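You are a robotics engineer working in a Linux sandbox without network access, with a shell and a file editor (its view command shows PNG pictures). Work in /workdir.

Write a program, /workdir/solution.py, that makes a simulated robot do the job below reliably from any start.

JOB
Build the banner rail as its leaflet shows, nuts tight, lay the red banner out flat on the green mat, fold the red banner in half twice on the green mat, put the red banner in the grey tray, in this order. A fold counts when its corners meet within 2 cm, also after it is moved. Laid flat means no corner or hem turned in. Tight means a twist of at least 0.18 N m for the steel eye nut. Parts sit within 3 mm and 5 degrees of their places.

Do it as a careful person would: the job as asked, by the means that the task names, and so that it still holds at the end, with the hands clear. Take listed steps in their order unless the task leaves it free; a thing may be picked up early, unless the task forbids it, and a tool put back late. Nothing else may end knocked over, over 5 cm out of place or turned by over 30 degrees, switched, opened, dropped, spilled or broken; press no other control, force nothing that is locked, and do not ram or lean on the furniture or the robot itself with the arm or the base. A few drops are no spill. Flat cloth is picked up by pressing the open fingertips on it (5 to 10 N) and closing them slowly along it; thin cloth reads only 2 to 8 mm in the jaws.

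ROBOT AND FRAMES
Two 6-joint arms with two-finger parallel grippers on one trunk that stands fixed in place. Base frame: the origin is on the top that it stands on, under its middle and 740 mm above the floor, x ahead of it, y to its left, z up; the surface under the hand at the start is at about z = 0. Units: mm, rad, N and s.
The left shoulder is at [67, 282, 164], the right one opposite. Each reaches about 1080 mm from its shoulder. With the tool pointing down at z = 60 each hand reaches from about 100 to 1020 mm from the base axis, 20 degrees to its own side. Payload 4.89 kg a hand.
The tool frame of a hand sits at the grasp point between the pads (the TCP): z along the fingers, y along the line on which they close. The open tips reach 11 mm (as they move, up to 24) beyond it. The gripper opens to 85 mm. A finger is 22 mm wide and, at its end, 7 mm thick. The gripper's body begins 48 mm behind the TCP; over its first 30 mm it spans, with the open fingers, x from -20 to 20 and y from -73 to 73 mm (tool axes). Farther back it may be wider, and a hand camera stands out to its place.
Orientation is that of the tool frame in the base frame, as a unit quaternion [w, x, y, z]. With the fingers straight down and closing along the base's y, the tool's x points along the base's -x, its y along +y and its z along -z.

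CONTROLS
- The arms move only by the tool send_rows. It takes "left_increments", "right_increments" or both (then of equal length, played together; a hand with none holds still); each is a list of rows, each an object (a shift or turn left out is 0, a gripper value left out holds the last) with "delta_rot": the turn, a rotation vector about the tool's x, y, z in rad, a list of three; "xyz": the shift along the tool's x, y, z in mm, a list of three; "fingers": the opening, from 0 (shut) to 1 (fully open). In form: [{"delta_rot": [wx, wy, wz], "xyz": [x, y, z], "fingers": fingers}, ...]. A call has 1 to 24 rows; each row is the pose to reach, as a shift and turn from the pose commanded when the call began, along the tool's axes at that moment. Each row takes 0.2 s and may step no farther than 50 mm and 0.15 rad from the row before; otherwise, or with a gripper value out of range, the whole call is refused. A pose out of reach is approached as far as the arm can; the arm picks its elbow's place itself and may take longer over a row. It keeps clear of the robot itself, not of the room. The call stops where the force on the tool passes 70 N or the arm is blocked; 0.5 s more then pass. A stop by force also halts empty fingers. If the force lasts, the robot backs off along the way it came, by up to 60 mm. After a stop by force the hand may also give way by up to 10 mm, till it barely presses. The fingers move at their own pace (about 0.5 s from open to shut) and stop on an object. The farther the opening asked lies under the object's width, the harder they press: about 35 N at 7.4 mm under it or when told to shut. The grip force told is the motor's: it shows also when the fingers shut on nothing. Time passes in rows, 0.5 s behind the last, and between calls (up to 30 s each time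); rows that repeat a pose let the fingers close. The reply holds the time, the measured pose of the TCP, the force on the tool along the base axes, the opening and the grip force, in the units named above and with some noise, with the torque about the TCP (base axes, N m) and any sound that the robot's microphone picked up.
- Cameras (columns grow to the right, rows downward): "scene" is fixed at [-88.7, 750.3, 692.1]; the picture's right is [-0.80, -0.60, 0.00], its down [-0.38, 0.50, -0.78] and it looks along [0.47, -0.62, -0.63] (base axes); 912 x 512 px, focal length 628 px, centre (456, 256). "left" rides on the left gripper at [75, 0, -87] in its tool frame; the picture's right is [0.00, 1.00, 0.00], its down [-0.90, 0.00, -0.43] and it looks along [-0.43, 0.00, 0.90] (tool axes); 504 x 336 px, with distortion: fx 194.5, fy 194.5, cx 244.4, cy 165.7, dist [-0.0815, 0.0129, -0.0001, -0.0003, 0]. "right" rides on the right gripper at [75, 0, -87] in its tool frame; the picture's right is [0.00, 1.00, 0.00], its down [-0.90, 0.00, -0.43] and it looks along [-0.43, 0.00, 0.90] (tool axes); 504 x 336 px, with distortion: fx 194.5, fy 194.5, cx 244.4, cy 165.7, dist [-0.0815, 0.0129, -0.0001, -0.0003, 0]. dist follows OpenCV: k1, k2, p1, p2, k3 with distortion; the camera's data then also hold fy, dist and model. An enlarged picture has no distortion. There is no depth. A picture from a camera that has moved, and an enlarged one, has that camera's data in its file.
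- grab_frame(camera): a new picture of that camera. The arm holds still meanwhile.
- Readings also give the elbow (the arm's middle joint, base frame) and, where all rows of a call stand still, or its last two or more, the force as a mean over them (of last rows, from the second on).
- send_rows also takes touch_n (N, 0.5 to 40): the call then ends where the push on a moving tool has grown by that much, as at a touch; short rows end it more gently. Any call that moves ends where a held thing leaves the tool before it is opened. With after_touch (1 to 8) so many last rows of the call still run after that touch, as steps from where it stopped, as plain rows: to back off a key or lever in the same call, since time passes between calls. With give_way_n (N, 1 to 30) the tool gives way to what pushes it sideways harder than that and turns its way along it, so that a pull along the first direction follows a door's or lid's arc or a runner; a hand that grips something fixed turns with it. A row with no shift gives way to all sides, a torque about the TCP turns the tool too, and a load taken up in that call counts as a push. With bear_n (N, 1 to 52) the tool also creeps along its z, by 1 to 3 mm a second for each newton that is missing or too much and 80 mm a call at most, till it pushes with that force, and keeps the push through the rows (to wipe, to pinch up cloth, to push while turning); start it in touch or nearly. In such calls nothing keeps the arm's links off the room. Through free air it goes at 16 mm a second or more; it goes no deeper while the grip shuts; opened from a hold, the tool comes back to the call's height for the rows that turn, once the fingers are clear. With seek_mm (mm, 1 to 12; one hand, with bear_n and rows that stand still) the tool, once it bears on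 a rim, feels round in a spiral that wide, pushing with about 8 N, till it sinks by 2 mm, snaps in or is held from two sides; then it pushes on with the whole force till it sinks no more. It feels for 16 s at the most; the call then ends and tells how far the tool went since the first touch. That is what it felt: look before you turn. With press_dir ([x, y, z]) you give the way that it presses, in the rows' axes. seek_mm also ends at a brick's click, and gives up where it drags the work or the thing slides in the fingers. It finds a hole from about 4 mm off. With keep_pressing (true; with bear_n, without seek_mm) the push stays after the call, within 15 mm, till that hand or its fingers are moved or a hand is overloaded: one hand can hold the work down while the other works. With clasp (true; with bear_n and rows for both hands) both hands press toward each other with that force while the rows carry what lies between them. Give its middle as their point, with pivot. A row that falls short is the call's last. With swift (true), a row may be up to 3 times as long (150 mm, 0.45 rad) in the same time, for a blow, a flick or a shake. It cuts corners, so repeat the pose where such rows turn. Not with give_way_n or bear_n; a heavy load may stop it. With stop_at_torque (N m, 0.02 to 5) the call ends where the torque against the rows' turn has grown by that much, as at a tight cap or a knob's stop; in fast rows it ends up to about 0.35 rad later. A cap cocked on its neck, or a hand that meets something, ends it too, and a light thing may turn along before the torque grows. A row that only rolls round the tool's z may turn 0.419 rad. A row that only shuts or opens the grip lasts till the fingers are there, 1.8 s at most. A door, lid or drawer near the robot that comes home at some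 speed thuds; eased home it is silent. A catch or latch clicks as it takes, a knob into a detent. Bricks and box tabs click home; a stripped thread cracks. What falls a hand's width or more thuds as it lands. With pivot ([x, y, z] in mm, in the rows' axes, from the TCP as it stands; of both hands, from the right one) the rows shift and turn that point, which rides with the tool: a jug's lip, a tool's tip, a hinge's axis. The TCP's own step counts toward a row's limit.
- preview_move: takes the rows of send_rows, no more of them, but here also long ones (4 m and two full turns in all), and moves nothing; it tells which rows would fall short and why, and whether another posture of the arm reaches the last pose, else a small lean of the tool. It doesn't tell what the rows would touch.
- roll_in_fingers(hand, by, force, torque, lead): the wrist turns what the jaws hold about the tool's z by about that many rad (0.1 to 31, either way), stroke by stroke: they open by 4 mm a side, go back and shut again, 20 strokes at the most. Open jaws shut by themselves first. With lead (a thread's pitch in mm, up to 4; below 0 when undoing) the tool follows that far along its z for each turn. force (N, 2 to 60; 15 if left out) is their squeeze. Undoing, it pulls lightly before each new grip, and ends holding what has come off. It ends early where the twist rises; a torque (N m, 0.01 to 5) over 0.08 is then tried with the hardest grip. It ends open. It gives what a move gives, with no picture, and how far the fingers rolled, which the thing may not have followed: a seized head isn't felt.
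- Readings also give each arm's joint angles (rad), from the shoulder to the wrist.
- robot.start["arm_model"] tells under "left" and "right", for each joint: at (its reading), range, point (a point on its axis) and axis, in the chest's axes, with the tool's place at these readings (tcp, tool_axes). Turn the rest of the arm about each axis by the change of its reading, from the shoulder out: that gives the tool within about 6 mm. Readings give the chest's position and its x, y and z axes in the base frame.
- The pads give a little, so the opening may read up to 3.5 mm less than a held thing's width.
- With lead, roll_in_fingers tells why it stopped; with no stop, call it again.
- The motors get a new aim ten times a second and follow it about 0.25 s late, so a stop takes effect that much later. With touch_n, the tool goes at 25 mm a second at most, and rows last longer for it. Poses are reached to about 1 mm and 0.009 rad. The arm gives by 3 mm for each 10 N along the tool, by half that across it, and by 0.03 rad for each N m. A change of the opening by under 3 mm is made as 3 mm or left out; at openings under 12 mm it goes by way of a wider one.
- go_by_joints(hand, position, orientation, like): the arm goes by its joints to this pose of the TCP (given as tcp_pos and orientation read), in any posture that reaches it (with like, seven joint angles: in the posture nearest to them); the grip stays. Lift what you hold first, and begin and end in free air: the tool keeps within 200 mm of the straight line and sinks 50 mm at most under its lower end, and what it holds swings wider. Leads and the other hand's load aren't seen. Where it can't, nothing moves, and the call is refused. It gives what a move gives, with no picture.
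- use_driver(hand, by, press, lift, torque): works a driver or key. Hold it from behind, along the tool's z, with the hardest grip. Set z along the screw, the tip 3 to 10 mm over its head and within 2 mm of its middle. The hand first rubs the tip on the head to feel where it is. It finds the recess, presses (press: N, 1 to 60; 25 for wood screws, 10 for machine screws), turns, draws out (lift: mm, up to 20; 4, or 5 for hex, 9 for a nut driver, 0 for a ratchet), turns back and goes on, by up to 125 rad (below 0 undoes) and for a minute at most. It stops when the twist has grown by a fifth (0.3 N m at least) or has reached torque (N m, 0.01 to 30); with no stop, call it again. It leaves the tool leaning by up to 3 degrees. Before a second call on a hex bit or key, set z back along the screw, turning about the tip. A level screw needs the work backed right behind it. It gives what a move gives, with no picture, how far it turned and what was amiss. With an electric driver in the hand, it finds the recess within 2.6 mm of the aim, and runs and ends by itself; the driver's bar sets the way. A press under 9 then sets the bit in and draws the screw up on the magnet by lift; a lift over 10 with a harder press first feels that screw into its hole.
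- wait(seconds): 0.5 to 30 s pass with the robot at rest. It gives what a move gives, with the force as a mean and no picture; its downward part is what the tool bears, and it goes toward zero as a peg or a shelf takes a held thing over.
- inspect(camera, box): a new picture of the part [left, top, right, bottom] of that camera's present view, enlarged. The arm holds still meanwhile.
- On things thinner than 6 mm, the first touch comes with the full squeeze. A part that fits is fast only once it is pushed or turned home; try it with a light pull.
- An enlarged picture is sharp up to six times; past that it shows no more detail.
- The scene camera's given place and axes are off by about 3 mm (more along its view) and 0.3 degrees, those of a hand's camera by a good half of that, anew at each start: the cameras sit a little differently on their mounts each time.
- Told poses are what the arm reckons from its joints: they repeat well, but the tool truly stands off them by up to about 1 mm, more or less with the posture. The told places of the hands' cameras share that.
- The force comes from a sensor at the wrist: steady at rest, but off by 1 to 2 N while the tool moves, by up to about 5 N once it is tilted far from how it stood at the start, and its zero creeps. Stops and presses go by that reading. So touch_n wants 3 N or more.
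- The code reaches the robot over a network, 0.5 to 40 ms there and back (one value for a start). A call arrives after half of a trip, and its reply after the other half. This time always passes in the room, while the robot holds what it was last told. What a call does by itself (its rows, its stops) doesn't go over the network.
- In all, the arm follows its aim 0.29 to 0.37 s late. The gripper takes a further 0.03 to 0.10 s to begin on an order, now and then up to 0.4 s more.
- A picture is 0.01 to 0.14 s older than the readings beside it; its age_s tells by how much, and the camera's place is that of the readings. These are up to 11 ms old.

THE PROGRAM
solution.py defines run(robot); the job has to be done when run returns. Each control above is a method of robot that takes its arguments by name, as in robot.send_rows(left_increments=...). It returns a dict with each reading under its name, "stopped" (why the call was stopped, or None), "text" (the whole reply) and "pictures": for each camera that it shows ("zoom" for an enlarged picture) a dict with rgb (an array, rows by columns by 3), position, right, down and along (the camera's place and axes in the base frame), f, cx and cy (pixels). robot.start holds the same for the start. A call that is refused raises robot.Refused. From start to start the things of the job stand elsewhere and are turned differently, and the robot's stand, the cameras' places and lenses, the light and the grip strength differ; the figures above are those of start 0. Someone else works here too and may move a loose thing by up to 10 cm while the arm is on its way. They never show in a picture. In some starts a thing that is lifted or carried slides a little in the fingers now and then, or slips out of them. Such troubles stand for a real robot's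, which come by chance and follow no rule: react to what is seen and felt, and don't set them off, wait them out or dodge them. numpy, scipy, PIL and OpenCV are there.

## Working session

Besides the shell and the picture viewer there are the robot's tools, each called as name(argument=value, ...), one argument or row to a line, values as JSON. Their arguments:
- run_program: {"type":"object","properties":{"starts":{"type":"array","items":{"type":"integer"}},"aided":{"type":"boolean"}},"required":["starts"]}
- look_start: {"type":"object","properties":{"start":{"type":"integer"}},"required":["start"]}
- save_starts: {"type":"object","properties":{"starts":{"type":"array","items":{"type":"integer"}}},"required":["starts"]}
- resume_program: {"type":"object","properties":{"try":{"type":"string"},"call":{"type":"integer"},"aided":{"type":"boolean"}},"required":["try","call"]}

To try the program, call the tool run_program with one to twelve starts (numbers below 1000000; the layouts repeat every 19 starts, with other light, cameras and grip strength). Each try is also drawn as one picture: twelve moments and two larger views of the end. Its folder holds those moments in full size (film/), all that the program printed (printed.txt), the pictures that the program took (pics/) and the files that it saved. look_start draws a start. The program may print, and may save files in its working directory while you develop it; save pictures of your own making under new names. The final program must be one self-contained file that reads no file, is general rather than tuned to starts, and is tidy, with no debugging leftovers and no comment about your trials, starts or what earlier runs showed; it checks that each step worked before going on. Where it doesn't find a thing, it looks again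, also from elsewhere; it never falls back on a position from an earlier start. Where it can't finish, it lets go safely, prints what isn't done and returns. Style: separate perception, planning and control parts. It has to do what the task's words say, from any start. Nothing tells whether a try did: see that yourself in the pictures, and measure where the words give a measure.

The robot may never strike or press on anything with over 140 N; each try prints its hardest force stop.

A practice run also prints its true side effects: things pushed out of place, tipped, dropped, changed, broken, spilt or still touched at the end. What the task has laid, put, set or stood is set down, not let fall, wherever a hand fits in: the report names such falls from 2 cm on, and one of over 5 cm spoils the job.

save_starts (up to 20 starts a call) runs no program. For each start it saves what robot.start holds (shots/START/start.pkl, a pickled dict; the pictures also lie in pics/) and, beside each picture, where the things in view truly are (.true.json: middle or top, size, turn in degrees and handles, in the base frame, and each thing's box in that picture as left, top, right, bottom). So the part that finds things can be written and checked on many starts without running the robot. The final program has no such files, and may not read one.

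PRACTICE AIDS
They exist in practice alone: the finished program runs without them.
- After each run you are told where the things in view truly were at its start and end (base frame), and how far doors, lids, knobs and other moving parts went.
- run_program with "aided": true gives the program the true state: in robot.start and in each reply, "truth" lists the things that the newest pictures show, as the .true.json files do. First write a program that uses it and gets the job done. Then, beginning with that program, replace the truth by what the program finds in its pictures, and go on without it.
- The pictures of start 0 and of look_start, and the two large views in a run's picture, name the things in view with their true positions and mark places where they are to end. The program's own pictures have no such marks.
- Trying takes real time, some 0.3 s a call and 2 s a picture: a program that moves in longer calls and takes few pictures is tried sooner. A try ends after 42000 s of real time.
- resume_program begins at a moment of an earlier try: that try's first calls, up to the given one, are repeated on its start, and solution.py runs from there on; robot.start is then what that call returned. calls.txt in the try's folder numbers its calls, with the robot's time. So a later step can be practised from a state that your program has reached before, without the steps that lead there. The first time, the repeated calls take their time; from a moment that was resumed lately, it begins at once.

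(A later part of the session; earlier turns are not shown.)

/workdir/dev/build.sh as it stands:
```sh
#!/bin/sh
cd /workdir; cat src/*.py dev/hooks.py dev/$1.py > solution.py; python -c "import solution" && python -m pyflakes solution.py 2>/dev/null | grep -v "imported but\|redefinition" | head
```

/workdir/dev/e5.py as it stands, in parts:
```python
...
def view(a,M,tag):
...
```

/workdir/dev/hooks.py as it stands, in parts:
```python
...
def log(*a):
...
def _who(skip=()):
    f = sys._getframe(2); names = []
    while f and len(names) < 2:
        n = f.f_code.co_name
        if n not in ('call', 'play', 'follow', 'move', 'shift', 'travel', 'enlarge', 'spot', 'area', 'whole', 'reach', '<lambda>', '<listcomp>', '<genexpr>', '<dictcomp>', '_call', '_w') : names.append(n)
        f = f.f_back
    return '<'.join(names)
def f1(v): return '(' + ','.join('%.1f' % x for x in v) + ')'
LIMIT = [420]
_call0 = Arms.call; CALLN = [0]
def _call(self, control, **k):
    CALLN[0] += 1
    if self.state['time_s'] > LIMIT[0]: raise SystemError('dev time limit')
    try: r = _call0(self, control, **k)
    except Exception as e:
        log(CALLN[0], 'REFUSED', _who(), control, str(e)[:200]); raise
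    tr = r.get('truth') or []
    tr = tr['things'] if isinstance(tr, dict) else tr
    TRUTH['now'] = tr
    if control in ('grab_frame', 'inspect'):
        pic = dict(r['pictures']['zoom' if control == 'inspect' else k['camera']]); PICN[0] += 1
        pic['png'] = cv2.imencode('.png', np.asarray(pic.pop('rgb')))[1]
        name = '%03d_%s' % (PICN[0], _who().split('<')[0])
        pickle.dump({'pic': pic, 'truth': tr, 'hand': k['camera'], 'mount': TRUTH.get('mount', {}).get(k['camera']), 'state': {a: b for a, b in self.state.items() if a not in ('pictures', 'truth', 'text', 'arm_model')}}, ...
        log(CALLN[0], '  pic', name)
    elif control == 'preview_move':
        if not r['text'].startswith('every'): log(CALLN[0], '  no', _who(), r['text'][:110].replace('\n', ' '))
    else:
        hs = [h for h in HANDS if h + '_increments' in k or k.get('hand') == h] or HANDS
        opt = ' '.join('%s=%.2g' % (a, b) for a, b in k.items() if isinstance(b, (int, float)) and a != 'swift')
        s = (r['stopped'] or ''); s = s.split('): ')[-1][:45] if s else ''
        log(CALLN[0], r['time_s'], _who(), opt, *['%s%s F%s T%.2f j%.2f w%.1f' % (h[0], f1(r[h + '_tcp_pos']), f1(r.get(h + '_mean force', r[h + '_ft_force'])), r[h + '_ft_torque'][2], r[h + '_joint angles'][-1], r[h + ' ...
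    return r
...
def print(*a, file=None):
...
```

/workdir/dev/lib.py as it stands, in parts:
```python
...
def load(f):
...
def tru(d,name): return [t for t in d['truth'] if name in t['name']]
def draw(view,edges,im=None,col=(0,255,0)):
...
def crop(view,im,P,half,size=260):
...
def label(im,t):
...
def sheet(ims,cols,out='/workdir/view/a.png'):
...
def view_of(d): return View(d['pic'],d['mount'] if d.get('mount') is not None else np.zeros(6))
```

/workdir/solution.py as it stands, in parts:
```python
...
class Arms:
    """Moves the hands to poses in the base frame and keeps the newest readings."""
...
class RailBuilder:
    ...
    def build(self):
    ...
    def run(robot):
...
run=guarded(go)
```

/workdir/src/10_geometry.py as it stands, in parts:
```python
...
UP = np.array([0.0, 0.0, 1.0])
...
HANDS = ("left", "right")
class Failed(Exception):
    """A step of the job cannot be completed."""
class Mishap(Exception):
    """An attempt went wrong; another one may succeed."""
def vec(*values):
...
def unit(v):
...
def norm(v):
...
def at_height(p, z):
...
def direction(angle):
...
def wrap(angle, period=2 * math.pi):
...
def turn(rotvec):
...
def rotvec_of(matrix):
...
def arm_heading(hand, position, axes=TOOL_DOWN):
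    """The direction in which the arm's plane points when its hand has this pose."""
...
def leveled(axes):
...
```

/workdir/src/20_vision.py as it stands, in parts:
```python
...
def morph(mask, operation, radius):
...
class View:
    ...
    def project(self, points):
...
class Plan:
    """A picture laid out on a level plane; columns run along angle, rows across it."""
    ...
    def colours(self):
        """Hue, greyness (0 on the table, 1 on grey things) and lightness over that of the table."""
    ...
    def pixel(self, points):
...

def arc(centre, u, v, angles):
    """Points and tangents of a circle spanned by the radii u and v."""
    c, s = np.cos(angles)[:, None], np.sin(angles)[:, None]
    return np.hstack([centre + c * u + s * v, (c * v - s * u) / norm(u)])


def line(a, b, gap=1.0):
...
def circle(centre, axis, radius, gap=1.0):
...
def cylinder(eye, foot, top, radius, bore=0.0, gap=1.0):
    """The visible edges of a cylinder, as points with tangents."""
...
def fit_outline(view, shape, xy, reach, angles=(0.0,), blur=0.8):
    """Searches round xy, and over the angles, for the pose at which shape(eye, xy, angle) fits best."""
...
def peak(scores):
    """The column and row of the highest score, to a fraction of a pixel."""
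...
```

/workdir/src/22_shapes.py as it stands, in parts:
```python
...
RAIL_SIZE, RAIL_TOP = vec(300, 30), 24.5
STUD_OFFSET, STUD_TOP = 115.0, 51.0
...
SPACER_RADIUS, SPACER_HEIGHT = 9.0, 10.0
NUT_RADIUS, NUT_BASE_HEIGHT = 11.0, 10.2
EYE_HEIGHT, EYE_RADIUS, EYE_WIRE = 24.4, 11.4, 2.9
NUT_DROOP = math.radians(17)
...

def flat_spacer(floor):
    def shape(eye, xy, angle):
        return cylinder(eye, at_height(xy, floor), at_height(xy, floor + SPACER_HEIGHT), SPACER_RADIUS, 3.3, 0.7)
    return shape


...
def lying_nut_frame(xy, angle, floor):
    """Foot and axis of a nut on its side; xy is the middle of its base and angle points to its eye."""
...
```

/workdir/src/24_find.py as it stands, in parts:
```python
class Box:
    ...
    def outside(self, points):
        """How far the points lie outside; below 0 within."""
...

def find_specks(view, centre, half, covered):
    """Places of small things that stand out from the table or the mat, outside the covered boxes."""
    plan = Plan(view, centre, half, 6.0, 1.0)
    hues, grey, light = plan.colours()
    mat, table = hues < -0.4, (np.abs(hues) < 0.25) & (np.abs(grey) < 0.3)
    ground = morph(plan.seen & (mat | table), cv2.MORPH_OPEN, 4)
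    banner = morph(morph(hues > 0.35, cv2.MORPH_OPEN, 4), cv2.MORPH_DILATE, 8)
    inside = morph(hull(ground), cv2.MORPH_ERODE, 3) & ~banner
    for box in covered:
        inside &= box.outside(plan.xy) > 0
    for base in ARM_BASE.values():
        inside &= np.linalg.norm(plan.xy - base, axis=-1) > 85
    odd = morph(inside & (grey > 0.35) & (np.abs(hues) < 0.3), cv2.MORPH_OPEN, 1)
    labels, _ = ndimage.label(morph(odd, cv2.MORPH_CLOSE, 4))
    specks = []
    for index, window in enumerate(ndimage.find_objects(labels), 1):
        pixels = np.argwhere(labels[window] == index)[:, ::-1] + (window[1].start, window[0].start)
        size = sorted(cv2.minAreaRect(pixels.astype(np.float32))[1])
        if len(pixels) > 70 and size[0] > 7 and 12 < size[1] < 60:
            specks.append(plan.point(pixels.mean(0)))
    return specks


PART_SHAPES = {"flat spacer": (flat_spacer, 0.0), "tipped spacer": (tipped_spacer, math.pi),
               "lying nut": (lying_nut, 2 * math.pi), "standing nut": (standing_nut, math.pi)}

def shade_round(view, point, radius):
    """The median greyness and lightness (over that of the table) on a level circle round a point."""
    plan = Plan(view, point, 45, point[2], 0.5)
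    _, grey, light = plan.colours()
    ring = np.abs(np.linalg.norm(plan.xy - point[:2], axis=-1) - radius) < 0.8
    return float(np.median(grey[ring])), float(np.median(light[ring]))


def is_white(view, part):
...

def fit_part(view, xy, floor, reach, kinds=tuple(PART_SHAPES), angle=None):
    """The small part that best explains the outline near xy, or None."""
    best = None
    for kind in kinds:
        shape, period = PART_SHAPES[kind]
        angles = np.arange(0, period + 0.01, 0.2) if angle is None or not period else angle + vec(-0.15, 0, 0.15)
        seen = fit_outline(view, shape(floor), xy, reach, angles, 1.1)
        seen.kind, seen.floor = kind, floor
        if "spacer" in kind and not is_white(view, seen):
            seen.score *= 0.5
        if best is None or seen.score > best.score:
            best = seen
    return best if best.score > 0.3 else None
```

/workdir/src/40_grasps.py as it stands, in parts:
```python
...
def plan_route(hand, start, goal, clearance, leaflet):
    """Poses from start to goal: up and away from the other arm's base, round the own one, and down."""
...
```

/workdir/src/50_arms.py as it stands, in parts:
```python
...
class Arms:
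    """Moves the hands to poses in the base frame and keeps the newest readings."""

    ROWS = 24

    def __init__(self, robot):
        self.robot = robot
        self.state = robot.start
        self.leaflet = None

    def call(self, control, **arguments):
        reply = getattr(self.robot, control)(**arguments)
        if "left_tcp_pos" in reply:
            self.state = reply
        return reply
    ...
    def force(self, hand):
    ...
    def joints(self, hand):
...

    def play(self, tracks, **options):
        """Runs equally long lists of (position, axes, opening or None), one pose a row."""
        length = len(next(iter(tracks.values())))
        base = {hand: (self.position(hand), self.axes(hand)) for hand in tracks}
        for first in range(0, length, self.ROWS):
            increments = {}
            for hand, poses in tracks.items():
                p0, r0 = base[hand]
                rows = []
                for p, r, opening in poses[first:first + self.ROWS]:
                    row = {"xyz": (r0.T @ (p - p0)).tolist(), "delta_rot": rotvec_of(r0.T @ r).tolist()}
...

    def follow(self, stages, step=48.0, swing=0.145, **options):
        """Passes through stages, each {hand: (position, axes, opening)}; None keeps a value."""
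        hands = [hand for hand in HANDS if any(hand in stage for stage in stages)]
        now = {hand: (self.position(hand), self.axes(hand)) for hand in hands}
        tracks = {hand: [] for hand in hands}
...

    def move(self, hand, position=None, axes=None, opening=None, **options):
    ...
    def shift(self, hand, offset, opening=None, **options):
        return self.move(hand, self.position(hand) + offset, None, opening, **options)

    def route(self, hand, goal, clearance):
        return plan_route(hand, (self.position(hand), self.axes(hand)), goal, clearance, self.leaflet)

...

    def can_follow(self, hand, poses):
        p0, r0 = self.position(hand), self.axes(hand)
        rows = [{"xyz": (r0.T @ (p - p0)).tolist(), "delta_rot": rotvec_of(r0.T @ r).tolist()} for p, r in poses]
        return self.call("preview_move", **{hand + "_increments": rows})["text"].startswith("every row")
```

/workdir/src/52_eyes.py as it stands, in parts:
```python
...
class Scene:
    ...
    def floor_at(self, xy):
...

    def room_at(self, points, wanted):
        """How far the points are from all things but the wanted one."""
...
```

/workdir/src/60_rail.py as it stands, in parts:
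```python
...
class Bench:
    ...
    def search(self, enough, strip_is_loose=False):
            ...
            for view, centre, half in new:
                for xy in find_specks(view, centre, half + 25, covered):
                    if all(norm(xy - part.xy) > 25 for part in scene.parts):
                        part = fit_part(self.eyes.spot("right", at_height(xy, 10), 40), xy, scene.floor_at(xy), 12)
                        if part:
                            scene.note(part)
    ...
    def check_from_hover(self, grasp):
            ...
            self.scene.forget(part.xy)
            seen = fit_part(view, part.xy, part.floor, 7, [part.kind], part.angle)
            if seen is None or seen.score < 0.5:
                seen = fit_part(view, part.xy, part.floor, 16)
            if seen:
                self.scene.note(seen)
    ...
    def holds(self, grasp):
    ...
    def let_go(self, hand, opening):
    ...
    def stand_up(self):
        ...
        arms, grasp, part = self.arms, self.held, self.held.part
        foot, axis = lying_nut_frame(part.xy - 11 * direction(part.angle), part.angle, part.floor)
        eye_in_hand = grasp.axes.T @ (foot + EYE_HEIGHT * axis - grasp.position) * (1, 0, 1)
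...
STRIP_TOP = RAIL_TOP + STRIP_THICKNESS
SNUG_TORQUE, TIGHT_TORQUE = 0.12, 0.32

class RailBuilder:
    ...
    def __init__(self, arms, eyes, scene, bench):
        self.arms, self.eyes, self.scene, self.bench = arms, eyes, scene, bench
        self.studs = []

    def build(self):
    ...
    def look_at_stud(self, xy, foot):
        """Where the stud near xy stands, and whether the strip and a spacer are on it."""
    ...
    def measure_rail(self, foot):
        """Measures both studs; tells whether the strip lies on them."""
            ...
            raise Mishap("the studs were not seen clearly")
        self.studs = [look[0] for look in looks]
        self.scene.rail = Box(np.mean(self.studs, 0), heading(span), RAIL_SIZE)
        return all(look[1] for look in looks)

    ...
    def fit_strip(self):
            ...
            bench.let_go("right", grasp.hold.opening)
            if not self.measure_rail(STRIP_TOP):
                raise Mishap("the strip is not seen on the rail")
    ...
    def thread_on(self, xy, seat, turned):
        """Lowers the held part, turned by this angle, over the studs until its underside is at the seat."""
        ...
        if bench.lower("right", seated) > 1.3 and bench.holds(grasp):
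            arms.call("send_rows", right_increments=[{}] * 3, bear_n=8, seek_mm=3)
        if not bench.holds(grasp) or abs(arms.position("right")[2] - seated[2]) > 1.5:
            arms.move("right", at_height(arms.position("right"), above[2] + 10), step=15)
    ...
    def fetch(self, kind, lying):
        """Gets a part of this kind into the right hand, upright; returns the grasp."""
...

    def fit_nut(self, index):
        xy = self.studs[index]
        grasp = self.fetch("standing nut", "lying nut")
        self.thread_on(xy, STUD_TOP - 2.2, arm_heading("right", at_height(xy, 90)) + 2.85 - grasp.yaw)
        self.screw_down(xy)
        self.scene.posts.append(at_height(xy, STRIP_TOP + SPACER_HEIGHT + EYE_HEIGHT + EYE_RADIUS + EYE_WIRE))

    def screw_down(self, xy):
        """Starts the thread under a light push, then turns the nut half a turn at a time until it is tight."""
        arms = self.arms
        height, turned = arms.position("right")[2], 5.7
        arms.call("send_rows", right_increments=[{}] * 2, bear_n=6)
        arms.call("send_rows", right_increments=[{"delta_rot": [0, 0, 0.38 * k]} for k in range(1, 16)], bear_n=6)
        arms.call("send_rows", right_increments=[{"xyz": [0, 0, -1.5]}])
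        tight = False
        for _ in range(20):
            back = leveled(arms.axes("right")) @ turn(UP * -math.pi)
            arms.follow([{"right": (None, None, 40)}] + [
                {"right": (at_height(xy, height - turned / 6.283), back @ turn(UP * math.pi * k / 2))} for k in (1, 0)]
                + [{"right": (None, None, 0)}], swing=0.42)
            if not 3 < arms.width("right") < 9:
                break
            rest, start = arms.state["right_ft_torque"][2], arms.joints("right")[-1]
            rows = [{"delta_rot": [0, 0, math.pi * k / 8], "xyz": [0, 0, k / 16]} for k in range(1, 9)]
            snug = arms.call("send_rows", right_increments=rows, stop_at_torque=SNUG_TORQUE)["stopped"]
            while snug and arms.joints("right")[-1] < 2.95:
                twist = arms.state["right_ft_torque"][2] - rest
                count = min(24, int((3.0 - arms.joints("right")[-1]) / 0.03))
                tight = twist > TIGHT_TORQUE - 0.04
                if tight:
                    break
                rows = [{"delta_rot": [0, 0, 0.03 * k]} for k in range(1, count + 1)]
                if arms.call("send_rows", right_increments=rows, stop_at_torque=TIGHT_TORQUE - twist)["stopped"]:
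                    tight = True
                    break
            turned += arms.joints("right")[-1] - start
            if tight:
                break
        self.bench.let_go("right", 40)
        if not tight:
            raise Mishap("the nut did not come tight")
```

run_program(
  starts=[0],
)

```text
start 0: the program ran to its end; ended at 41 s after 31 calls; force stops 0; side effects: none; picture: runs/015_start0/film.png
truly, at the start (base frame, mm): black clamp strip middle [348.0, 297.0, 5.0], turned 1.0 degrees; white nylon spacer middle [368.0, 423.0, 5.0], turned 15.0 degrees; steel eye nut middle [274.0, 437.0, 8.0], turned 161.0 degrees; steel eye nut middle [389.0, 364.0, 8.0], turned 29.0 degrees; red banner middle [347.0, -36.0, 23.0], its own corners [[218.0, -102.0, 4.0], [331.0, -54.0, 4.0], [498.0, -105.0, 4.0], [369.0, 24.0, 39.0]], 24% lying open; green mat top [372.0, -100.0, 3.0], turned -90.0 degrees; grey tray top [327.0, -535.0, 4.0], turned -103.0 degrees; banner rail leaflet middle [644.0, 200.0, 133.0], turned -90.0 degrees; banner rail middle [372.0, 235.0, 29.0], turned 0.0 degrees
truly, at the end (base frame, mm): black clamp strip middle [348.0, 297.0, 5.0], turned 1.0 degrees; white nylon spacer middle [368.0, 423.0, 5.0], turned 15.0 degrees; steel eye nut middle [274.0, 437.0, 8.0], turned 161.0 degrees; steel eye nut middle [389.0, 364.0, 8.0], turned 29.0 degrees; red banner middle [347.0, -36.0, 23.0], its own corners [[218.0, -102.0, 4.0], [331.0, -54.0, 4.0], [498.0, -105.0, 4.0], [369.0, 24.0, 39.0]], 24% lying open; green mat top [372.0, -100.0, 3.0], turned -90.0 degrees; banner rail middle [372.0, 235.0, 29.0], turned 0.0 degrees; banner rail leaflet middle [644.0, 200.0, 133.0], turned -90.0 degrees
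```

```bash
cd /workdir && cut -c1-260 runs/015_start0/log.txt
```

```text
1 4.5 go<run  l(-241.1,794.0,349.6) F(0.9,-0.6,0.2) T0.00 j-0.28 w85.2 r(420.2,-20.2,200.0) F(0.1,0.4,0.3) T0.00 j0.58 w85.2 
d (0.0,0.0,0.0) err (-0.1,0.1,0.0) rot (-2.0,0.0,2.0) F (0.2,0.3,0.2) {} 
d (1.0,0.0,0.0) err (-0.3,0.5,-0.1) rot (-2.0,0.0,2.0) F (0.3,0.1,0.3) {} 
d (1.0,0.0,0.0) err (-0.7,0.0,-0.1) rot (0.0,0.0,2.0) F (0.2,-0.4,0.2) {} 
d (1.0,0.0,0.0) err (-1.0,0.6,0.0) rot (-2.0,0.0,2.0) F (0.6,-0.1,0.3) {} 
d (-1.0,0.0,0.0) err (0.0,0.5,-0.1) rot (-2.0,0.0,2.0) F (0.5,-0.1,0.0) {} 
d (-1.0,0.0,0.0) err (-0.3,0.4,-0.1) rot (-2.0,0.0,2.0) F (0.7,0.5,0.3) {} 
d (0.0,1.0,0.0) err (-0.7,0.0,-0.2) rot (-2.0,0.0,2.0) F (0.4,0.2,-0.1) {} 
d (0.0,-1.0,0.0) err (0.0,0.5,-0.3) rot (0.0,0.0,2.0) F (0.7,0.6,0.4) {} 
d (30.0,0.0,0.0) err (-0.2,-0.1,0.1) rot (-2.0,2.0,2.0) F (0.5,0.1,0.0) {} 
d (-30.0,0.0,0.0) err (0.3,0.1,-0.1) rot (-2.0,0.0,2.0) F (0.4,0.6,-0.1) {} 
d (30.0,0.0,0.0) err (-0.7,0.0,-0.3) rot (-2.0,2.0,2.0) F (0.1,-0.1,-0.1) {} 
d (-30.0,0.0,0.0) err (-0.4,-0.1,-0.2) rot (-2.0,0.0,2.0) F (0.3,-0.3,-0.1) {} 
d (0.0,0.0,-30.0) err (-0.1,0.1,0.6) rot (-2.0,0.0,2.0) F (0.1,0.2,0.3) {} 
d (0.0,0.0,30.0) err (-0.6,-0.1,-0.3) rot (0.0,0.0,2.0) F (0.0,0.2,-0.3) {} 
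d (0.0,0.0,-30.0) err (0.0,0.0,0.0) rot (-2.0,0.0,2.0) F (0.0,0.2,0.3) {} 
d (0.0,0.0,0.0) err (-0.2,-0.1,-0.2) rot (-2.0,0.0,2.0) F (0.1,0.2,0.2) {} 
d (0.0,0.0,30.0) err (-0.6,-0.2,-0.6) rot (0.0,0.0,2.0) F (0.1,0.0,-0.2) {} 
d (0.0,40.0,0.0) err (-0.5,0.0,0.0) rot (-4.0,0.0,2.0) F (0.4,0.0,0.0) {} 
d (0.0,-40.0,0.0) err (-0.5,0.0,-0.4) rot (2.0,2.0,2.0) F (0.1,-0.1,0.2) {} 
d (0.0,-250.0,0.0) err (-1.2,0.5,-0.4) rot (8.0,0.0,2.0) F (0.0,-0.4,-0.7) {'swift': True} 
d (0.0,0.0,0.0) err (-0.8,0.6,-0.4) rot (0.0,2.0,2.0) F (0.3,-0.0,-0.1) {} 
d (0.0,250.0,0.0) err (-0.5,0.0,-0.2) rot (-2.0,2.0,2.0) F (-0.1,1.8,0.3) {'swift': True} 
d (150.0,-200.0,-100.0) err (-0.7,-0.5,0.4) rot (2.0,2.0,2.0) F (0.3,0.2,-0.2) {} 
d (-150.0,200.0,100.0) err (-0.7,0.3,0.2) rot (-4.0,0.0,2.0) F (0.4,0.2,0.4) {} 
d (0.0,150.0,-140.0) err (-0.7,0.1,0.1) rot (-4.0,0.0,2.0) F (0.2,-0.1,0.0) {} 
d (0.0,0.0,-60.0) err (-0.6,0.4,13.5) rot (-2.0,0.0,2.0) F (0.0,-0.1,1.4) {'touch_n': 4} stopped in row 2 (right hand): the force on the tool changed by as much as was asked; the commanded pose now lies on the row's line, as far along as the tool got
d (0.0,0.0,0.0) err (-0.6,0.3,13.5) rot (-2.0,0.0,2.0) F (0.3,-0.0,0.8) {} 
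d (0.0,0.0,0.0) err (-0.6,0.5,13.4) rot (-2.0,0.0,2.0) F (-1.4,-1.8,8.0) {'bear_n': 8} 
d (0.0,0.0,0.0) err (-0.6,0.5,13.4) rot (-2.0,0.0,2.0) F (-1.8,-2.4,9.8) {} 
d (0.0,0.0,5.0) err (-0.6,0.3,9.3) rot (-2.0,0.0,2.0) F (0.3,0.1,0.4) {} 
time_s: 41.3
left_tcp_pos: [-241.2, 794.0, 349.5]
left_orientation: [0.001, 0.902, -0.432, 0.001]
left_ft_force: [0.6, -0.6, -0.1]
left_mean force: [0.54, -0.64, 0.17]
left_ft_torque: [0.1, 0.09, 0.02]
left_width: 85.2
left_grasp_force: 0.1
left_joint angles: [-2.531, -0.072, 0.0, 1.632, 1.559, 1.574, -0.283]
left_elbow: [88.9, 408.0, 588.0]
right_tcp_pos: [420.6, 130.1, 14.3]
right_orientation: [0.0, -0.001, 1.0, -0.001]
right_ft_force: [0.2, 0.1, 0.2]
right_mean force: [0.26, 0.06, 0.37]
right_ft_torque: [-0.02, 0.03, 0.01]
right_width: 85.2
right_grasp_force: 0.1
right_joint angles: [0.785, 0.616, 0.0, 1.66, 2.276, 1.571, 0.784]
right_elbow: [228.9, -240.9, 511.0]
right joints allow a turn about the tool's z of: [2.269, -3.84]
chest position: [0.0, -0.0, 164.1]
chest axes: [[1.0, 0.0, 0.0], [0.0, 1.0, 0.0], [0.0, 0.0, 1.0]]
real 116.42689347267151
```

```bash
cd /workdir && python - <<'E'
p='src/22_shapes.py'; s=open(p).read()
a=s.index('def flat_spacer')
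s=s[:a]+'''def part_frame(kind, xy, angle, floor):
    """Foot and axis of a spacer or nut, and a direction across it that lies in the plane of a nut's eye."""
    along = at_height(direction(angle), 0)
    if kind == "tipped spacer":
        return at_height(xy, floor + SPACER_RADIUS) - along * SPACER_HEIGHT / 2, along, UP
    if kind == "lying nut":
        axis = along * math.cos(NUT_DROOP) - UP * math.sin(NUT_DROOP)
        height = NUT_RADIUS * math.cos(NUT_DROOP) + NUT_BASE_HEIGHT / 2 * math.sin(NUT_DROOP)
        return at_height(xy, floor + height) - 11 * along - axis * NUT_BASE_HEIGHT / 2, axis, np.cross(UP, along)
    return at_height(xy, floor), UP, along


def eye_wire(foot, axis, side):
    return arc(foot + EYE_HEIGHT * axis, axis * EYE_RADIUS, side * EYE_RADIUS, np.arange(0, 6.28, 0.1))


def nut_edges(eye, foot, axis, side):
    def in_base(points):
        height = (points - foot) @ axis
        return ((height > 0.2) & (height < NUT_BASE_HEIGHT - 0.2)
                & (np.linalg.norm(points - foot - height[..., None] * axis, axis=-1) < NUT_RADIUS - 0.2))

    def in_eye(points):
        offset = points - foot - EYE_HEIGHT * axis
        spread = np.hypot(offset @ axis, offset @ side) - EYE_RADIUS
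        return np.hypot(spread, offset @ np.cross(axis, side)) < EYE_WIRE - 0.4

    wire = eye_wire(foot, axis, side)
    rim = np.cross(wire[:, 3:], eye - wire[:, :3])
    rim = np.pad(EYE_WIRE * rim / np.linalg.norm(rim, axis=1, keepdims=True), ((0, 0), (0, 3)))
    edges = np.vstack([cylinder(eye, foot, foot + NUT_BASE_HEIGHT * axis, NUT_RADIUS), wire + rim, wire - rim])
    rays = edges[:, None, :3] + np.arange(0, 36, 3.0)[:, None] * unit(eye - foot)
    return edges[~(in_base(rays) | in_eye(rays)).any(1)]


def part_outline(kind, floor):
    def shape(eye, xy, angle):
        foot, axis, side = part_frame(kind, xy, angle, floor)
        if "nut" in kind:
            return nut_edges(eye, foot, axis, side)
        return cylinder(eye, foot, foot + SPACER_HEIGHT * axis, SPACER_RADIUS, 3.3, 0.7)
    return shape


def part_silhouette(plan, kind, xy, angle, floor):
    """The pixels of a top view that such a part would cover."""
    foot, axis, side = part_frame(kind, xy, angle, floor)
    radius, height = (NUT_RADIUS, NUT_BASE_HEIGHT) if "nut" in kind else (SPACER_RADIUS, SPACER_HEIGHT)
    body = np.vstack([circle(end, axis, radius, 2.0) for end in (foot, foot + height * axis)])
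    image = np.zeros(plan.seen.shape, np.uint8)
    cv2.fillConvexPoly(image, cv2.convexHull(plan.cast(body[:, :3])), 1)
    if "nut" in kind:
        cv2.polylines(image, [plan.cast(eye_wire(foot, axis, side)[:, :3])], True, 1, int(2 * EYE_WIRE / plan.pitch) - 1)
    return image.astype(np.float32)
'''
open(p,'w').write(s)

p='src/20_vision.py'; s=open(p).read()
s=s.replace('''

def arc(centre''','''
    def cast(self, points):
        """The pixels at which points above or below the plane appear."""
        rays = np.asarray(points, float) - self.view.eye
        ground = self.view.eye + rays * (self.z - self.view.eye[2]) / rays[..., 2:]
        return np.round(self.pixel(ground)).astype(np.int32)


def arc(centre''',1)
open(p,'w').write(s)

p='src/24_find.py'; s=open(p).read()
a=s.index('PART_SHAPES = '); b=s.index('def shade_round')
s=s[:a]+s[b:]
a=s.index('def fit_part(')
s=s[:a]+'''PART_PERIODS = {"flat spacer": 0.0, "tipped spacer": math.pi, "lying nut": 2 * math.pi, "standing nut": math.pi}


def fit_part(view, xy, floor, reach=14.0):
    """The spacer or nut whose silhouette and outline best explain what lies near xy, or None."""
    plan = Plan(view, xy, reach + 32, floor + 8, 0.6)
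    hues, grey, _ = plan.colours()
    odd = (np.clip(2 * grey - 0.3, 0, 1) * np.clip((0.55 - np.abs(hues)) / 0.2, 0, 1) * plan.seen).astype(np.float32)
    evidence, cut = 1.4 * odd - 0.4, int(reach / plan.pitch)
    found = []
    for kind, period in PART_PERIODS.items():
        leads = []
        for angle in np.arange(0, period + 0.01, 0.15):
            pattern = part_silhouette(plan, kind, xy, angle, floor)[cut:-cut, cut:-cut]
            scores = cv2.matchTemplate(evidence, pattern, cv2.TM_CCORR) / math.sqrt(pattern.sum() * 400) * plan.pitch
            leads.append((scores.max(), angle, *(xy + (peak(scores) - cut) * plan.pitch)))
        cover, angle, x, y = max(leads)
        angles = angle + vec(-0.15, 0, 0.15) if period else (0.0,)
        seen = fit_outline(view, part_outline(kind, floor), vec(x, y), 2.5, angles, 0.8)
        seen.kind, seen.floor = kind, floor
        if seen.score > 0.25 and cover > 0.2 and ("nut" in kind or is_white(view, seen)):
            found.append((seen.score + 0.5 * cover, seen))
    return max(found, key=lambda entry: entry[0])[1] if found else None
'''
s=s.replace('''def find_specks(view, centre, half, covered):
    """Places of small things that stand out from the table or the mat, outside the covered boxes."""''','''def find_specks(view, centre, half, covered, posts):
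    """Places of small things that stand out from the table or the mat, clear of covered boxes and of posts."""''')
s=s.replace('''    odd = morph(inside & (grey''','''    for top in posts:
        shadow = np.zeros(inside.shape, np.uint8)
        cv2.line(shadow, *map(tuple, plan.cast([at_height(top, RAIL_TOP), top]).tolist()), 1, 44)
        inside &= shadow == 0
    odd = morph(inside & (grey''')
open(p,'w').write(s)
E
cat > dev/t9.py <<'E'
import sys; sys.path.insert(0,'/workdir/dev')
from lib import *
rng=np.random.default_rng(0); n=0; bad=[]; err=[]; t0=time.time()
for R in sorted(glob.glob('runs/01[34]_*')):
    seen=set()
    for f in sorted(glob.glob(R+'/*_search.pkl')+glob.glob(R+'/*_check_from_hover.pkl')):
        d=load(f); v=view_of(d)
        if v.focal[0]<450: continue
        ts=[t for t in d['truth'] if 'spacer' in t['name'] or 'nut' in t['name']]
        if not ts: continue
        t=min(ts,key=lambda t:norm(v.project(np.array(t['centre']))-(252,166))); c=np.array(t['centre'],float)
        if norm(v.project(c)-(252,166))>90 or c[2]>26: continue
        key=(tuple(np.round(c/5)),tuple(np.round(v.eye/25)))
        if key in seen: continue
        seen.add(key)
        kind=('tipped spacer' if abs(t['tilt']-90)<30 else 'flat spacer') if 'spacer' in t['name'] else ('lying nut' if t['tilt']>60 else 'standing nut')
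        floor=3.0 if c[2]-{'flat spacer':5,'tipped spacer':9,'lying nut':8,'standing nut':20}[kind]>1.5 else 0.0
        a=math.radians(t['yaw']-90); xy=c[:2]-(3.3*direction(a) if kind=='lying nut' else 0)
        o=fit_part(v,xy+rng.uniform(-7,7,2),floor); n+=1
        ok=o and o.kind==kind and norm(o.xy-xy)<(6 if 'search' in f else 3) and (kind!='lying nut' or abs(wrap(o.angle-a))<0.25)
        if not ok:
            print(f,kind,t['tilt'],o and (o.kind,round(o.score,2),o.xy-xy,round(math.degrees(wrap(o.angle-a)))))
            im=draw(v,part_outline(o.kind,floor)(v.eye,o.xy,o.angle) if o else np.zeros((0,6))); bad.append(label(crop(v,im,c,35,300),f[5:26]))
        else: err.append((kind,'search' in f,norm(o.xy-xy),o.score,abs(wrap(o.angle-a)) if kind=='lying nut' else 0))
print(n,len(bad),(time.time()-t0)/n)
for k in PART_PERIODS:
    for s in (True,False):
        e=np.array([x[2:] for x in err if x[0]==k and x[1]==s])
        if len(e): print(k,s,len(e),'err',e[:,0].mean().round(2),e[:,0].max().round(2),'minscore',e[:,1].min().round(2),'ang',e[:,2].mean().round(3),e[:,2].max().round(3))
if bad: sheet(bad[:12],4)
E
python dev/t9.py
```

```text
runs/013_start2/035_check_from_hover.pkl lying nut 88 ('lying nut', np.float64(0.25), array([ 1.6 , 13.25]), -120)
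runs/014_start2/008_search.pkl lying nut 107 ('lying nut', np.float64(0.46), array([ 4.94, -3.5 ]), 0)
runs/014_start6/035_check_from_hover.pkl lying nut 107 None
runs/014_start6/052_search.pkl lying nut 107 ('lying nut', np.float64(0.44), array([6.03, 0.5 ]), -180)
runs/014_start6/053_check_from_hover.pkl lying nut 107 ('lying nut', np.float64(0.41), array([6.41, 0.13]), 175)
runs/014_start8/031_check_from_hover.pkl lying nut 107 None
runs/014_start8/033_check_from_hover.pkl lying nut 107 None
133 7 0.9437288771894642
flat spacer True 26 err 2.38 4.08 minscore 0.6 ang 0.0 0.0
flat spacer False 30 err 1.12 2.01 minscore 0.72 ang 0.0 0.0
lying nut True 24 err 2.46 5.78 minscore 0.3 ang 0.03 0.181
lying nut False 37 err 1.31 2.23 minscore 0.33 ang 0.019 0.069
standing nut True 1 err 2.58 2.58 minscore 0.61 ang 0.0 0.0
standing nut False 8 err 1.26 1.57 minscore 0.62 ang 0.0 0.0
```

View /workdir/view/a.png

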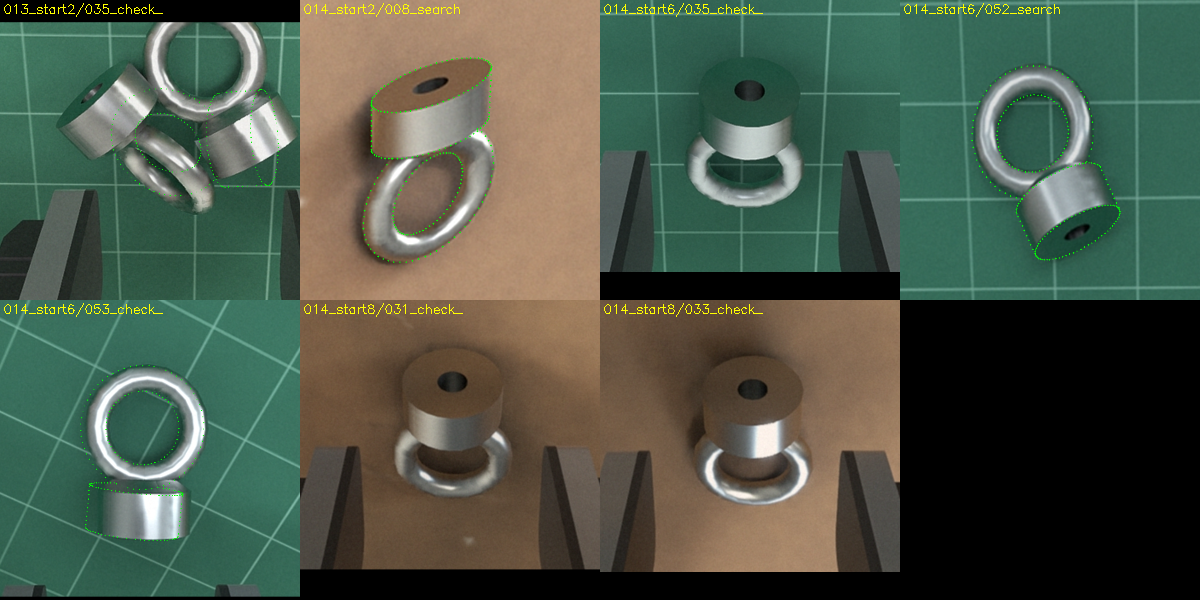

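```bash
cd /workdir && python - <<'E'
p='src/22_shapes.py'; s=open(p).read()
s=s.replace('''    """The pixels of a top view that such a part would cover."""''','''    """The pixels of a top view that such a part would cover, but for a face that mirrors the ground."""''')
s=s.replace('''    body = np.vstack([circle(end, axis, radius, 2.0) for end in (foot, foot + height * axis)])
''','''    ends = [plan.cast(circle(end, axis, radius, 2.0)[:, :3]) for end in (foot, foot + height * axis)]
''').replace("cv2.convexHull(plan.cast(body[:, :3])), 1)","cv2.convexHull(np.vstack(ends)), 1)")
s=s.replace('''    return image.astype(np.float32)''','''    if kind == "lying nut" and (plan.view.eye - foot) @ axis < 0:
        cv2.fillConvexPoly(image, ends[0], 0)
    return image.astype(np.float32)''')
open(p,'w').write(s)

p='src/50_arms.py'; s=open(p).read()
s=s.replace('''    ROWS = 24

''','''    ROWS = 24
    GIVE = 0.4  # mm for each newton along the tool

''')
s=s.replace('''        self.leaflet = None
''','''        self.leaflet = None
        self.aim = {hand: (self.position(hand), self.axes(hand)) for hand in HANDS}
''')
a=s.index('    def play('); b=s.index('    def follow(')
s=s[:a]+'''    def rows(self, hand, poses):
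        """The rows for poses (position, axes, opening or None), counted from the commanded pose."""
        p0, r0 = self.aim[hand]
        return [{"xyz": (r0.T @ (p - p0)).tolist(), "delta_rot": rotvec_of(r0.T @ r).tolist(),
                 **({} if opening is None else {"fingers": float(np.clip(opening / 85.0, 0, 1))})}
                for p, r, opening in poses]

    def note_aim(self, hand, asked, stopped, pressing):
        """Keeps track of the commanded pose, which stops and presses move away from the pose asked."""
        (p, r), force = (self.position(hand), self.axes(hand)), self.force(hand)
        if stopped or norm(p - asked[0]) > 2.5 + self.GIVE * norm(force) + 100 * pressing:
            asked = (p, r)
        if pressing:
            self.aim[hand] = (asked[0] + r[:, 2] * ((p - self.GIVE * force - asked[0]) @ r[:, 2]), asked[1])
        else:
            trust = 0.25 * (norm(force) < 2.5)
            self.aim[hand] = (asked[0] + trust * (p - asked[0]), asked[1] @ turn(trust * rotvec_of(asked[1].T @ r)))

    def play(self, tracks, **options):
        """Runs equally long lists of (position, axes, opening or None), one pose a row."""
        for first in range(0, len(next(iter(tracks.values()))), self.ROWS):
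            parts = {hand: poses[first:first + self.ROWS] for hand, poses in tracks.items()}
            reply = self.call("send_rows", **{hand + "_increments": self.rows(hand, poses)
                                              for hand, poses in parts.items()}, **options)
            for hand, poses in parts.items():
                self.note_aim(hand, poses[-1], reply["stopped"], "bear_n" in options)
            if reply["stopped"] or any(norm(self.aim[hand][0] - poses[-1][0]) > 2 for hand, poses in parts.items()):
                break
        return reply

'''+s[b:]
s=s.replace("now = {hand: (self.position(hand), self.axes(hand)) for hand in hands}","now = dict(self.aim)")
s=s.replace("return self.move(hand, self.position(hand) + offset, None, opening, **options)","""return self.move(hand, self.aim[hand][0] + offset, None, opening, **options)

    def roll(self, hand, angle, pace, **options):
        \"\"\"Turns a hand about its own axis, by pace a row.\"\"\"
        (p, r), count = self.aim[hand], max(2, math.ceil(abs(angle) / pace))
        return self.play({hand: [(p, r @ turn(UP * angle * k / count), None) for k in range(1, count + 1)]}, **options)""")
s=s.replace("return plan_route(hand, (self.position(hand), self.axes(hand)), goal","return plan_route(hand, self.aim[hand], goal")
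a=s.index('    def can_follow(')
s=s[:a]+'''    def can_follow(self, hand, poses):
        rows = self.rows(hand, [(p, r, None) for p, r in poses])
        return self.call("preview_move", **{hand + "_increments": rows})["text"].startswith("every row")
'''
open(p,'w').write(s)

p='src/60_rail.py'; s=open(p).read()
s=s.replace("find_specks(view, centre, half + 25, covered)","find_specks(view, centre, half + 25, covered, scene.posts)")
s=s.replace("xy, scene.floor_at(xy), 12)\n                        if part:","xy, scene.floor_at(xy))\n                        if part and scene.rail_is_clear_of(part):")
s=s.replace('''            seen = fit_part(view, part.xy, part.floor, 7, [part.kind], part.angle)
            if seen is None or seen.score < 0.5:
                seen = fit_part(view, part.xy, part.floor, 16)
''','''            seen = fit_part(view, part.xy, part.floor)
''')
s=s.replace("foot, axis = lying_nut_frame(part.xy - 11 * direction(part.angle), part.angle, part.floor)","foot, axis, _ = part_frame(part.kind, part.xy, part.angle, part.floor)")
s=s.replace('''            arms.call("send_rows", right_increments=[{}] * 3, bear_n=8, seek_mm=3)
        if not bench.holds(grasp) or abs(arms.position("right")[2] - seated[2]) > 1.5:''','''            arms.roll("right", 0, 1, bear_n=8, seek_mm=3)
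        if not bench.holds(grasp) or not -4 < arms.position("right")[2] - seated[2] < 2.2:''')
a=s.index('    def fit_nut(')
s=s[:a]+'''    def fit_nut(self, index):
        seat = STRIP_TOP + SPACER_HEIGHT
        if self.scene.posts:
            self.studs[index] = self.look_at_stud(self.studs[index], seat)[0]
        grasp = self.fetch("standing nut", "lying nut")
        self.thread_on(self.studs[index], STUD_TOP - 2.2,
                       arm_heading("right", at_height(self.studs[index], 90)) + 2.85 - grasp.yaw)
        self.screw_down(self.home[index])
        self.scene.posts.append(at_height(self.home[index], seat + EYE_HEIGHT + EYE_RADIUS + EYE_WIRE))

    def screw_down(self, home):
        """Starts the thread under a light push, then turns the nut half a turn at a time until it is tight."""
        arms = self.arms
        arms.roll("right", 0, 1, bear_n=6)
        height, turned = arms.position("right")[2], 5.7
        arms.roll("right", turned, 0.39, bear_n=6)
        for _ in range(18):
            if not self.regrip(home, height - THREAD_PITCH * turned / (2 * math.pi)):
                break
            rest, start = arms.state["right_ft_torque"][2], arms.joints("right")[-1]
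            snug = arms.roll("right", math.pi, 0.4, bear_n=4, stop_at_torque=SNUG_TORQUE)["stopped"]
            if snug and self.tighten(rest):
                self.bench.let_go("right", 40)
                if turned < 3 * 2 * math.pi:
                    raise Failed("an eye nut jammed before it was down")
                return
            turned += arms.joints("right")[-1] - start
        self.bench.let_go("right", 40)
        raise Mishap("the nut did not come tight")

    def regrip(self, xy, height):
        """Lets the nut's eye go, turns back by half a turn and takes it again."""
        position, axes = at_height(xy, height), leveled(self.arms.aim["right"][1])
        stages = [(position, axes, None), (None, None, 40)]
        stages += [(None, axes @ turn(UP * -math.pi * k / 2)) for k in (1, 2)] + [(None, None, 0)]
        self.arms.follow([{"right": stage} for stage in stages], swing=0.42)
        return self.bench.holds(self.bench.held)

    def tighten(self, rest):
        """Turns on slowly; tells whether the full twist was reached before the wrist ran out of room."""
        arms = self.arms
        while arms.joints("right")[-1] < 2.9:
            missing = TIGHT_TORQUE - (arms.state["right_ft_torque"][2] - rest)
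            angle = min(0.7, 3.0 - arms.joints("right")[-1])
            if missing < 0.04 or arms.roll("right", angle, 0.03, stop_at_torque=missing)["stopped"]:
                return True
        return False
'''
s=s.replace("SNUG_TORQUE, TIGHT_TORQUE = 0.12, 0.32","THREAD_PITCH, SNUG_TORQUE, TIGHT_TORQUE = 1.0, 0.13, 0.33")
s=s.replace("        self.studs = []\n","        self.studs, self.home = [], []\n")
s=s.replace("        self.studs = [look[0] for look in looks]\n","        self.studs = [look[0] for look in looks]\n        self.home = self.home or list(self.studs)\n")
s=s.replace('''            if not self.measure_rail(STRIP_TOP):''','''            if not self.measure_rail(STRIP_TOP):''')
open(p,'w').write(s)

p='src/52_eyes.py'; s=open(p).read()
s=s.replace('''    def room_at(''','''    def rail_is_clear_of(self, part):
        return self.rail is None or self.rail.outside(part.xy) > 0

    def room_at(''')
open(p,'w').write(s)
p='dev/hooks.py'; s=open(p).read()
s=s.replace("('call', 'play',","('call', 'roll', 'play',")
s=s.replace("        s = (r['stopped'] or '');","        for key in r:\n            if 'sound' in key and r[key]: log('   SOUND', r[key])\n        s = (r['stopped'] or '');")
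s=s.replace("LIMIT = [420]","LIMIT = [520]")
open(p,'w').write(s)
E
python dev/t9.py | tail -12; grep -h -A1 "strip's holes\|missed the strip" runs/014_start*/log.txt | head -0; awk '$1==32,$1==37' runs/014_start3/log.txt | cut -c1-150;  awk '$1==38,$1==43' runs/014_start12/log.txt | cut -c1-150
```

```text
runs/013_start2/035_check_from_hover.pkl lying nut 88 ('lying nut', np.float64(0.38), array([-11.07,  18.53]), 168)
runs/014_start2/008_search.pkl lying nut 107 ('lying nut', np.float64(0.46), array([ 4.95, -3.5 ]), 0)
runs/014_start6/052_search.pkl lying nut 107 ('lying nut', np.float64(0.44), array([6.04, 0.51]), -180)
runs/014_start6/053_check_from_hover.pkl lying nut 107 ('lying nut', np.float64(0.41), array([6.41, 0.13]), 175)
133 4 0.9283468920485418
flat spacer True 26 err 2.38 4.08 minscore 0.6 ang 0.0 0.0
flat spacer False 30 err 1.12 2.01 minscore 0.72 ang 0.0 0.0
lying nut True 24 err 2.45 5.78 minscore 0.3 ang 0.03 0.183
lying nut False 40 err 1.3 2.24 minscore 0.33 ang 0.019 0.069
standing nut True 1 err 2.58 2.58 minscore 0.61 ang 0.0 0.0
standing nut False 8 err 1.26 1.57 minscore 0.62 ang 0.0 0.0
32 33.0 look_down<look_at_stud  r(454.9,183.8,115.7) F(-0.3,-0.2,-0.1) T-0.02 j0.81 w85.2 
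33   pic 021_look_down
   = look_at_stud ((435.5,184.4) False True)
34 35.1 look_down<measure_strip  r(414.7,253.5,85.1) F(-0.2,0.5,0.1) T-0.01 j0.90 w85.2 
35   pic 022_look_down
36 38.5 look_down<measure_strip  r(164.1,269.3,70.2) F(-0.2,-0.7,0.1) T-0.01 j-0.20 w85.2 
37   pic 023_look_down
```

```bash
cd /workdir && python - <<'E'
import sys; sys.path.insert(0,'/workdir/dev')
from lib import *
for R in ('runs/014_start2','runs/014_start3','runs/014_start12'):
    last=None
    for f in sorted(glob.glob(R+'/*.pkl'))[:36]:
        t=tru(load(f),'strip')
        if t and (t[0]['centre'],t[0]['yaw'])!=last: last=(t[0]['centre'],t[0]['yaw']); print(f,last)
E
grep -B7 -m1 "missed the strip" runs/014_start12/log.txt | cut -c1-150; grep -B3 -A3 "flat spacer did not go on" runs/014_start2/log.txt | head -0; awk '$1==83,$1==88' runs/014_start2/log.txt | cut -c1-150
```

```text
runs/014_start2/001___init__.pkl ([368.0, 299.0, 5.0], -2.0)
runs/014_start2/023_look_down.pkl ([270.0, 299.0, 5.0], -2.0)
runs/014_start3/001___init__.pkl ([281.0, 273.0, 5.0], -8.0)
runs/014_start3/022_look_down.pkl ([343.0, 302.0, 5.0], -8.0)
runs/014_start12/001___init__.pkl ([364.0, 271.0, 5.0], -1.0)
runs/014_start12/026_search.pkl ([271.0, 257.0, 5.0], -1.0)
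   = find_bar [box (270.1,255.3) 0.0 (300.0,28.0)]
55   pic 034_search
   = fit_part [flat spacer (174.3,390.5) 0 s0.68]
56   pic 035_search
   = fit_part [lying nut (36.1,173.8) 264 s0.44]
57   pic 036_search
   = fit_part None
   PRINT trying again: the fingers missed the strip
83 90.6 grip<take  r(242.5,399.5,61.4) F(-1.4,0.9,0.5) T0.02 j-1.84 w30.0 
84 92.7 grip<take touch_n=8 r(244.0,399.1,26.2) F(-0.5,1.2,0.2) T0.03 j-1.85 w30.0 
85 93.8 grip<take  r(244.0,399.2,26.4) F(-0.8,1.2,0.5) T0.01 j-1.85 w17.0 
86 94.9 grip<take  r(243.9,399.1,59.2) F(-0.8,0.5,-0.1) T0.00 j-1.85 w17.0 
87 98.0 thread_on<fit_spacer  r(257.4,236.5,89.4) F(-0.6,0.3,0.5) T0.01 j1.09 w17.0 
88 98.9 thread_on<fit_spacer  r(257.7,235.8,80.3) F(-0.2,0.8,0.4) T0.01 j1.08 w17.0 
```

```bash
cd /workdir && dev/build.sh r1
```

```text
(no output)
```

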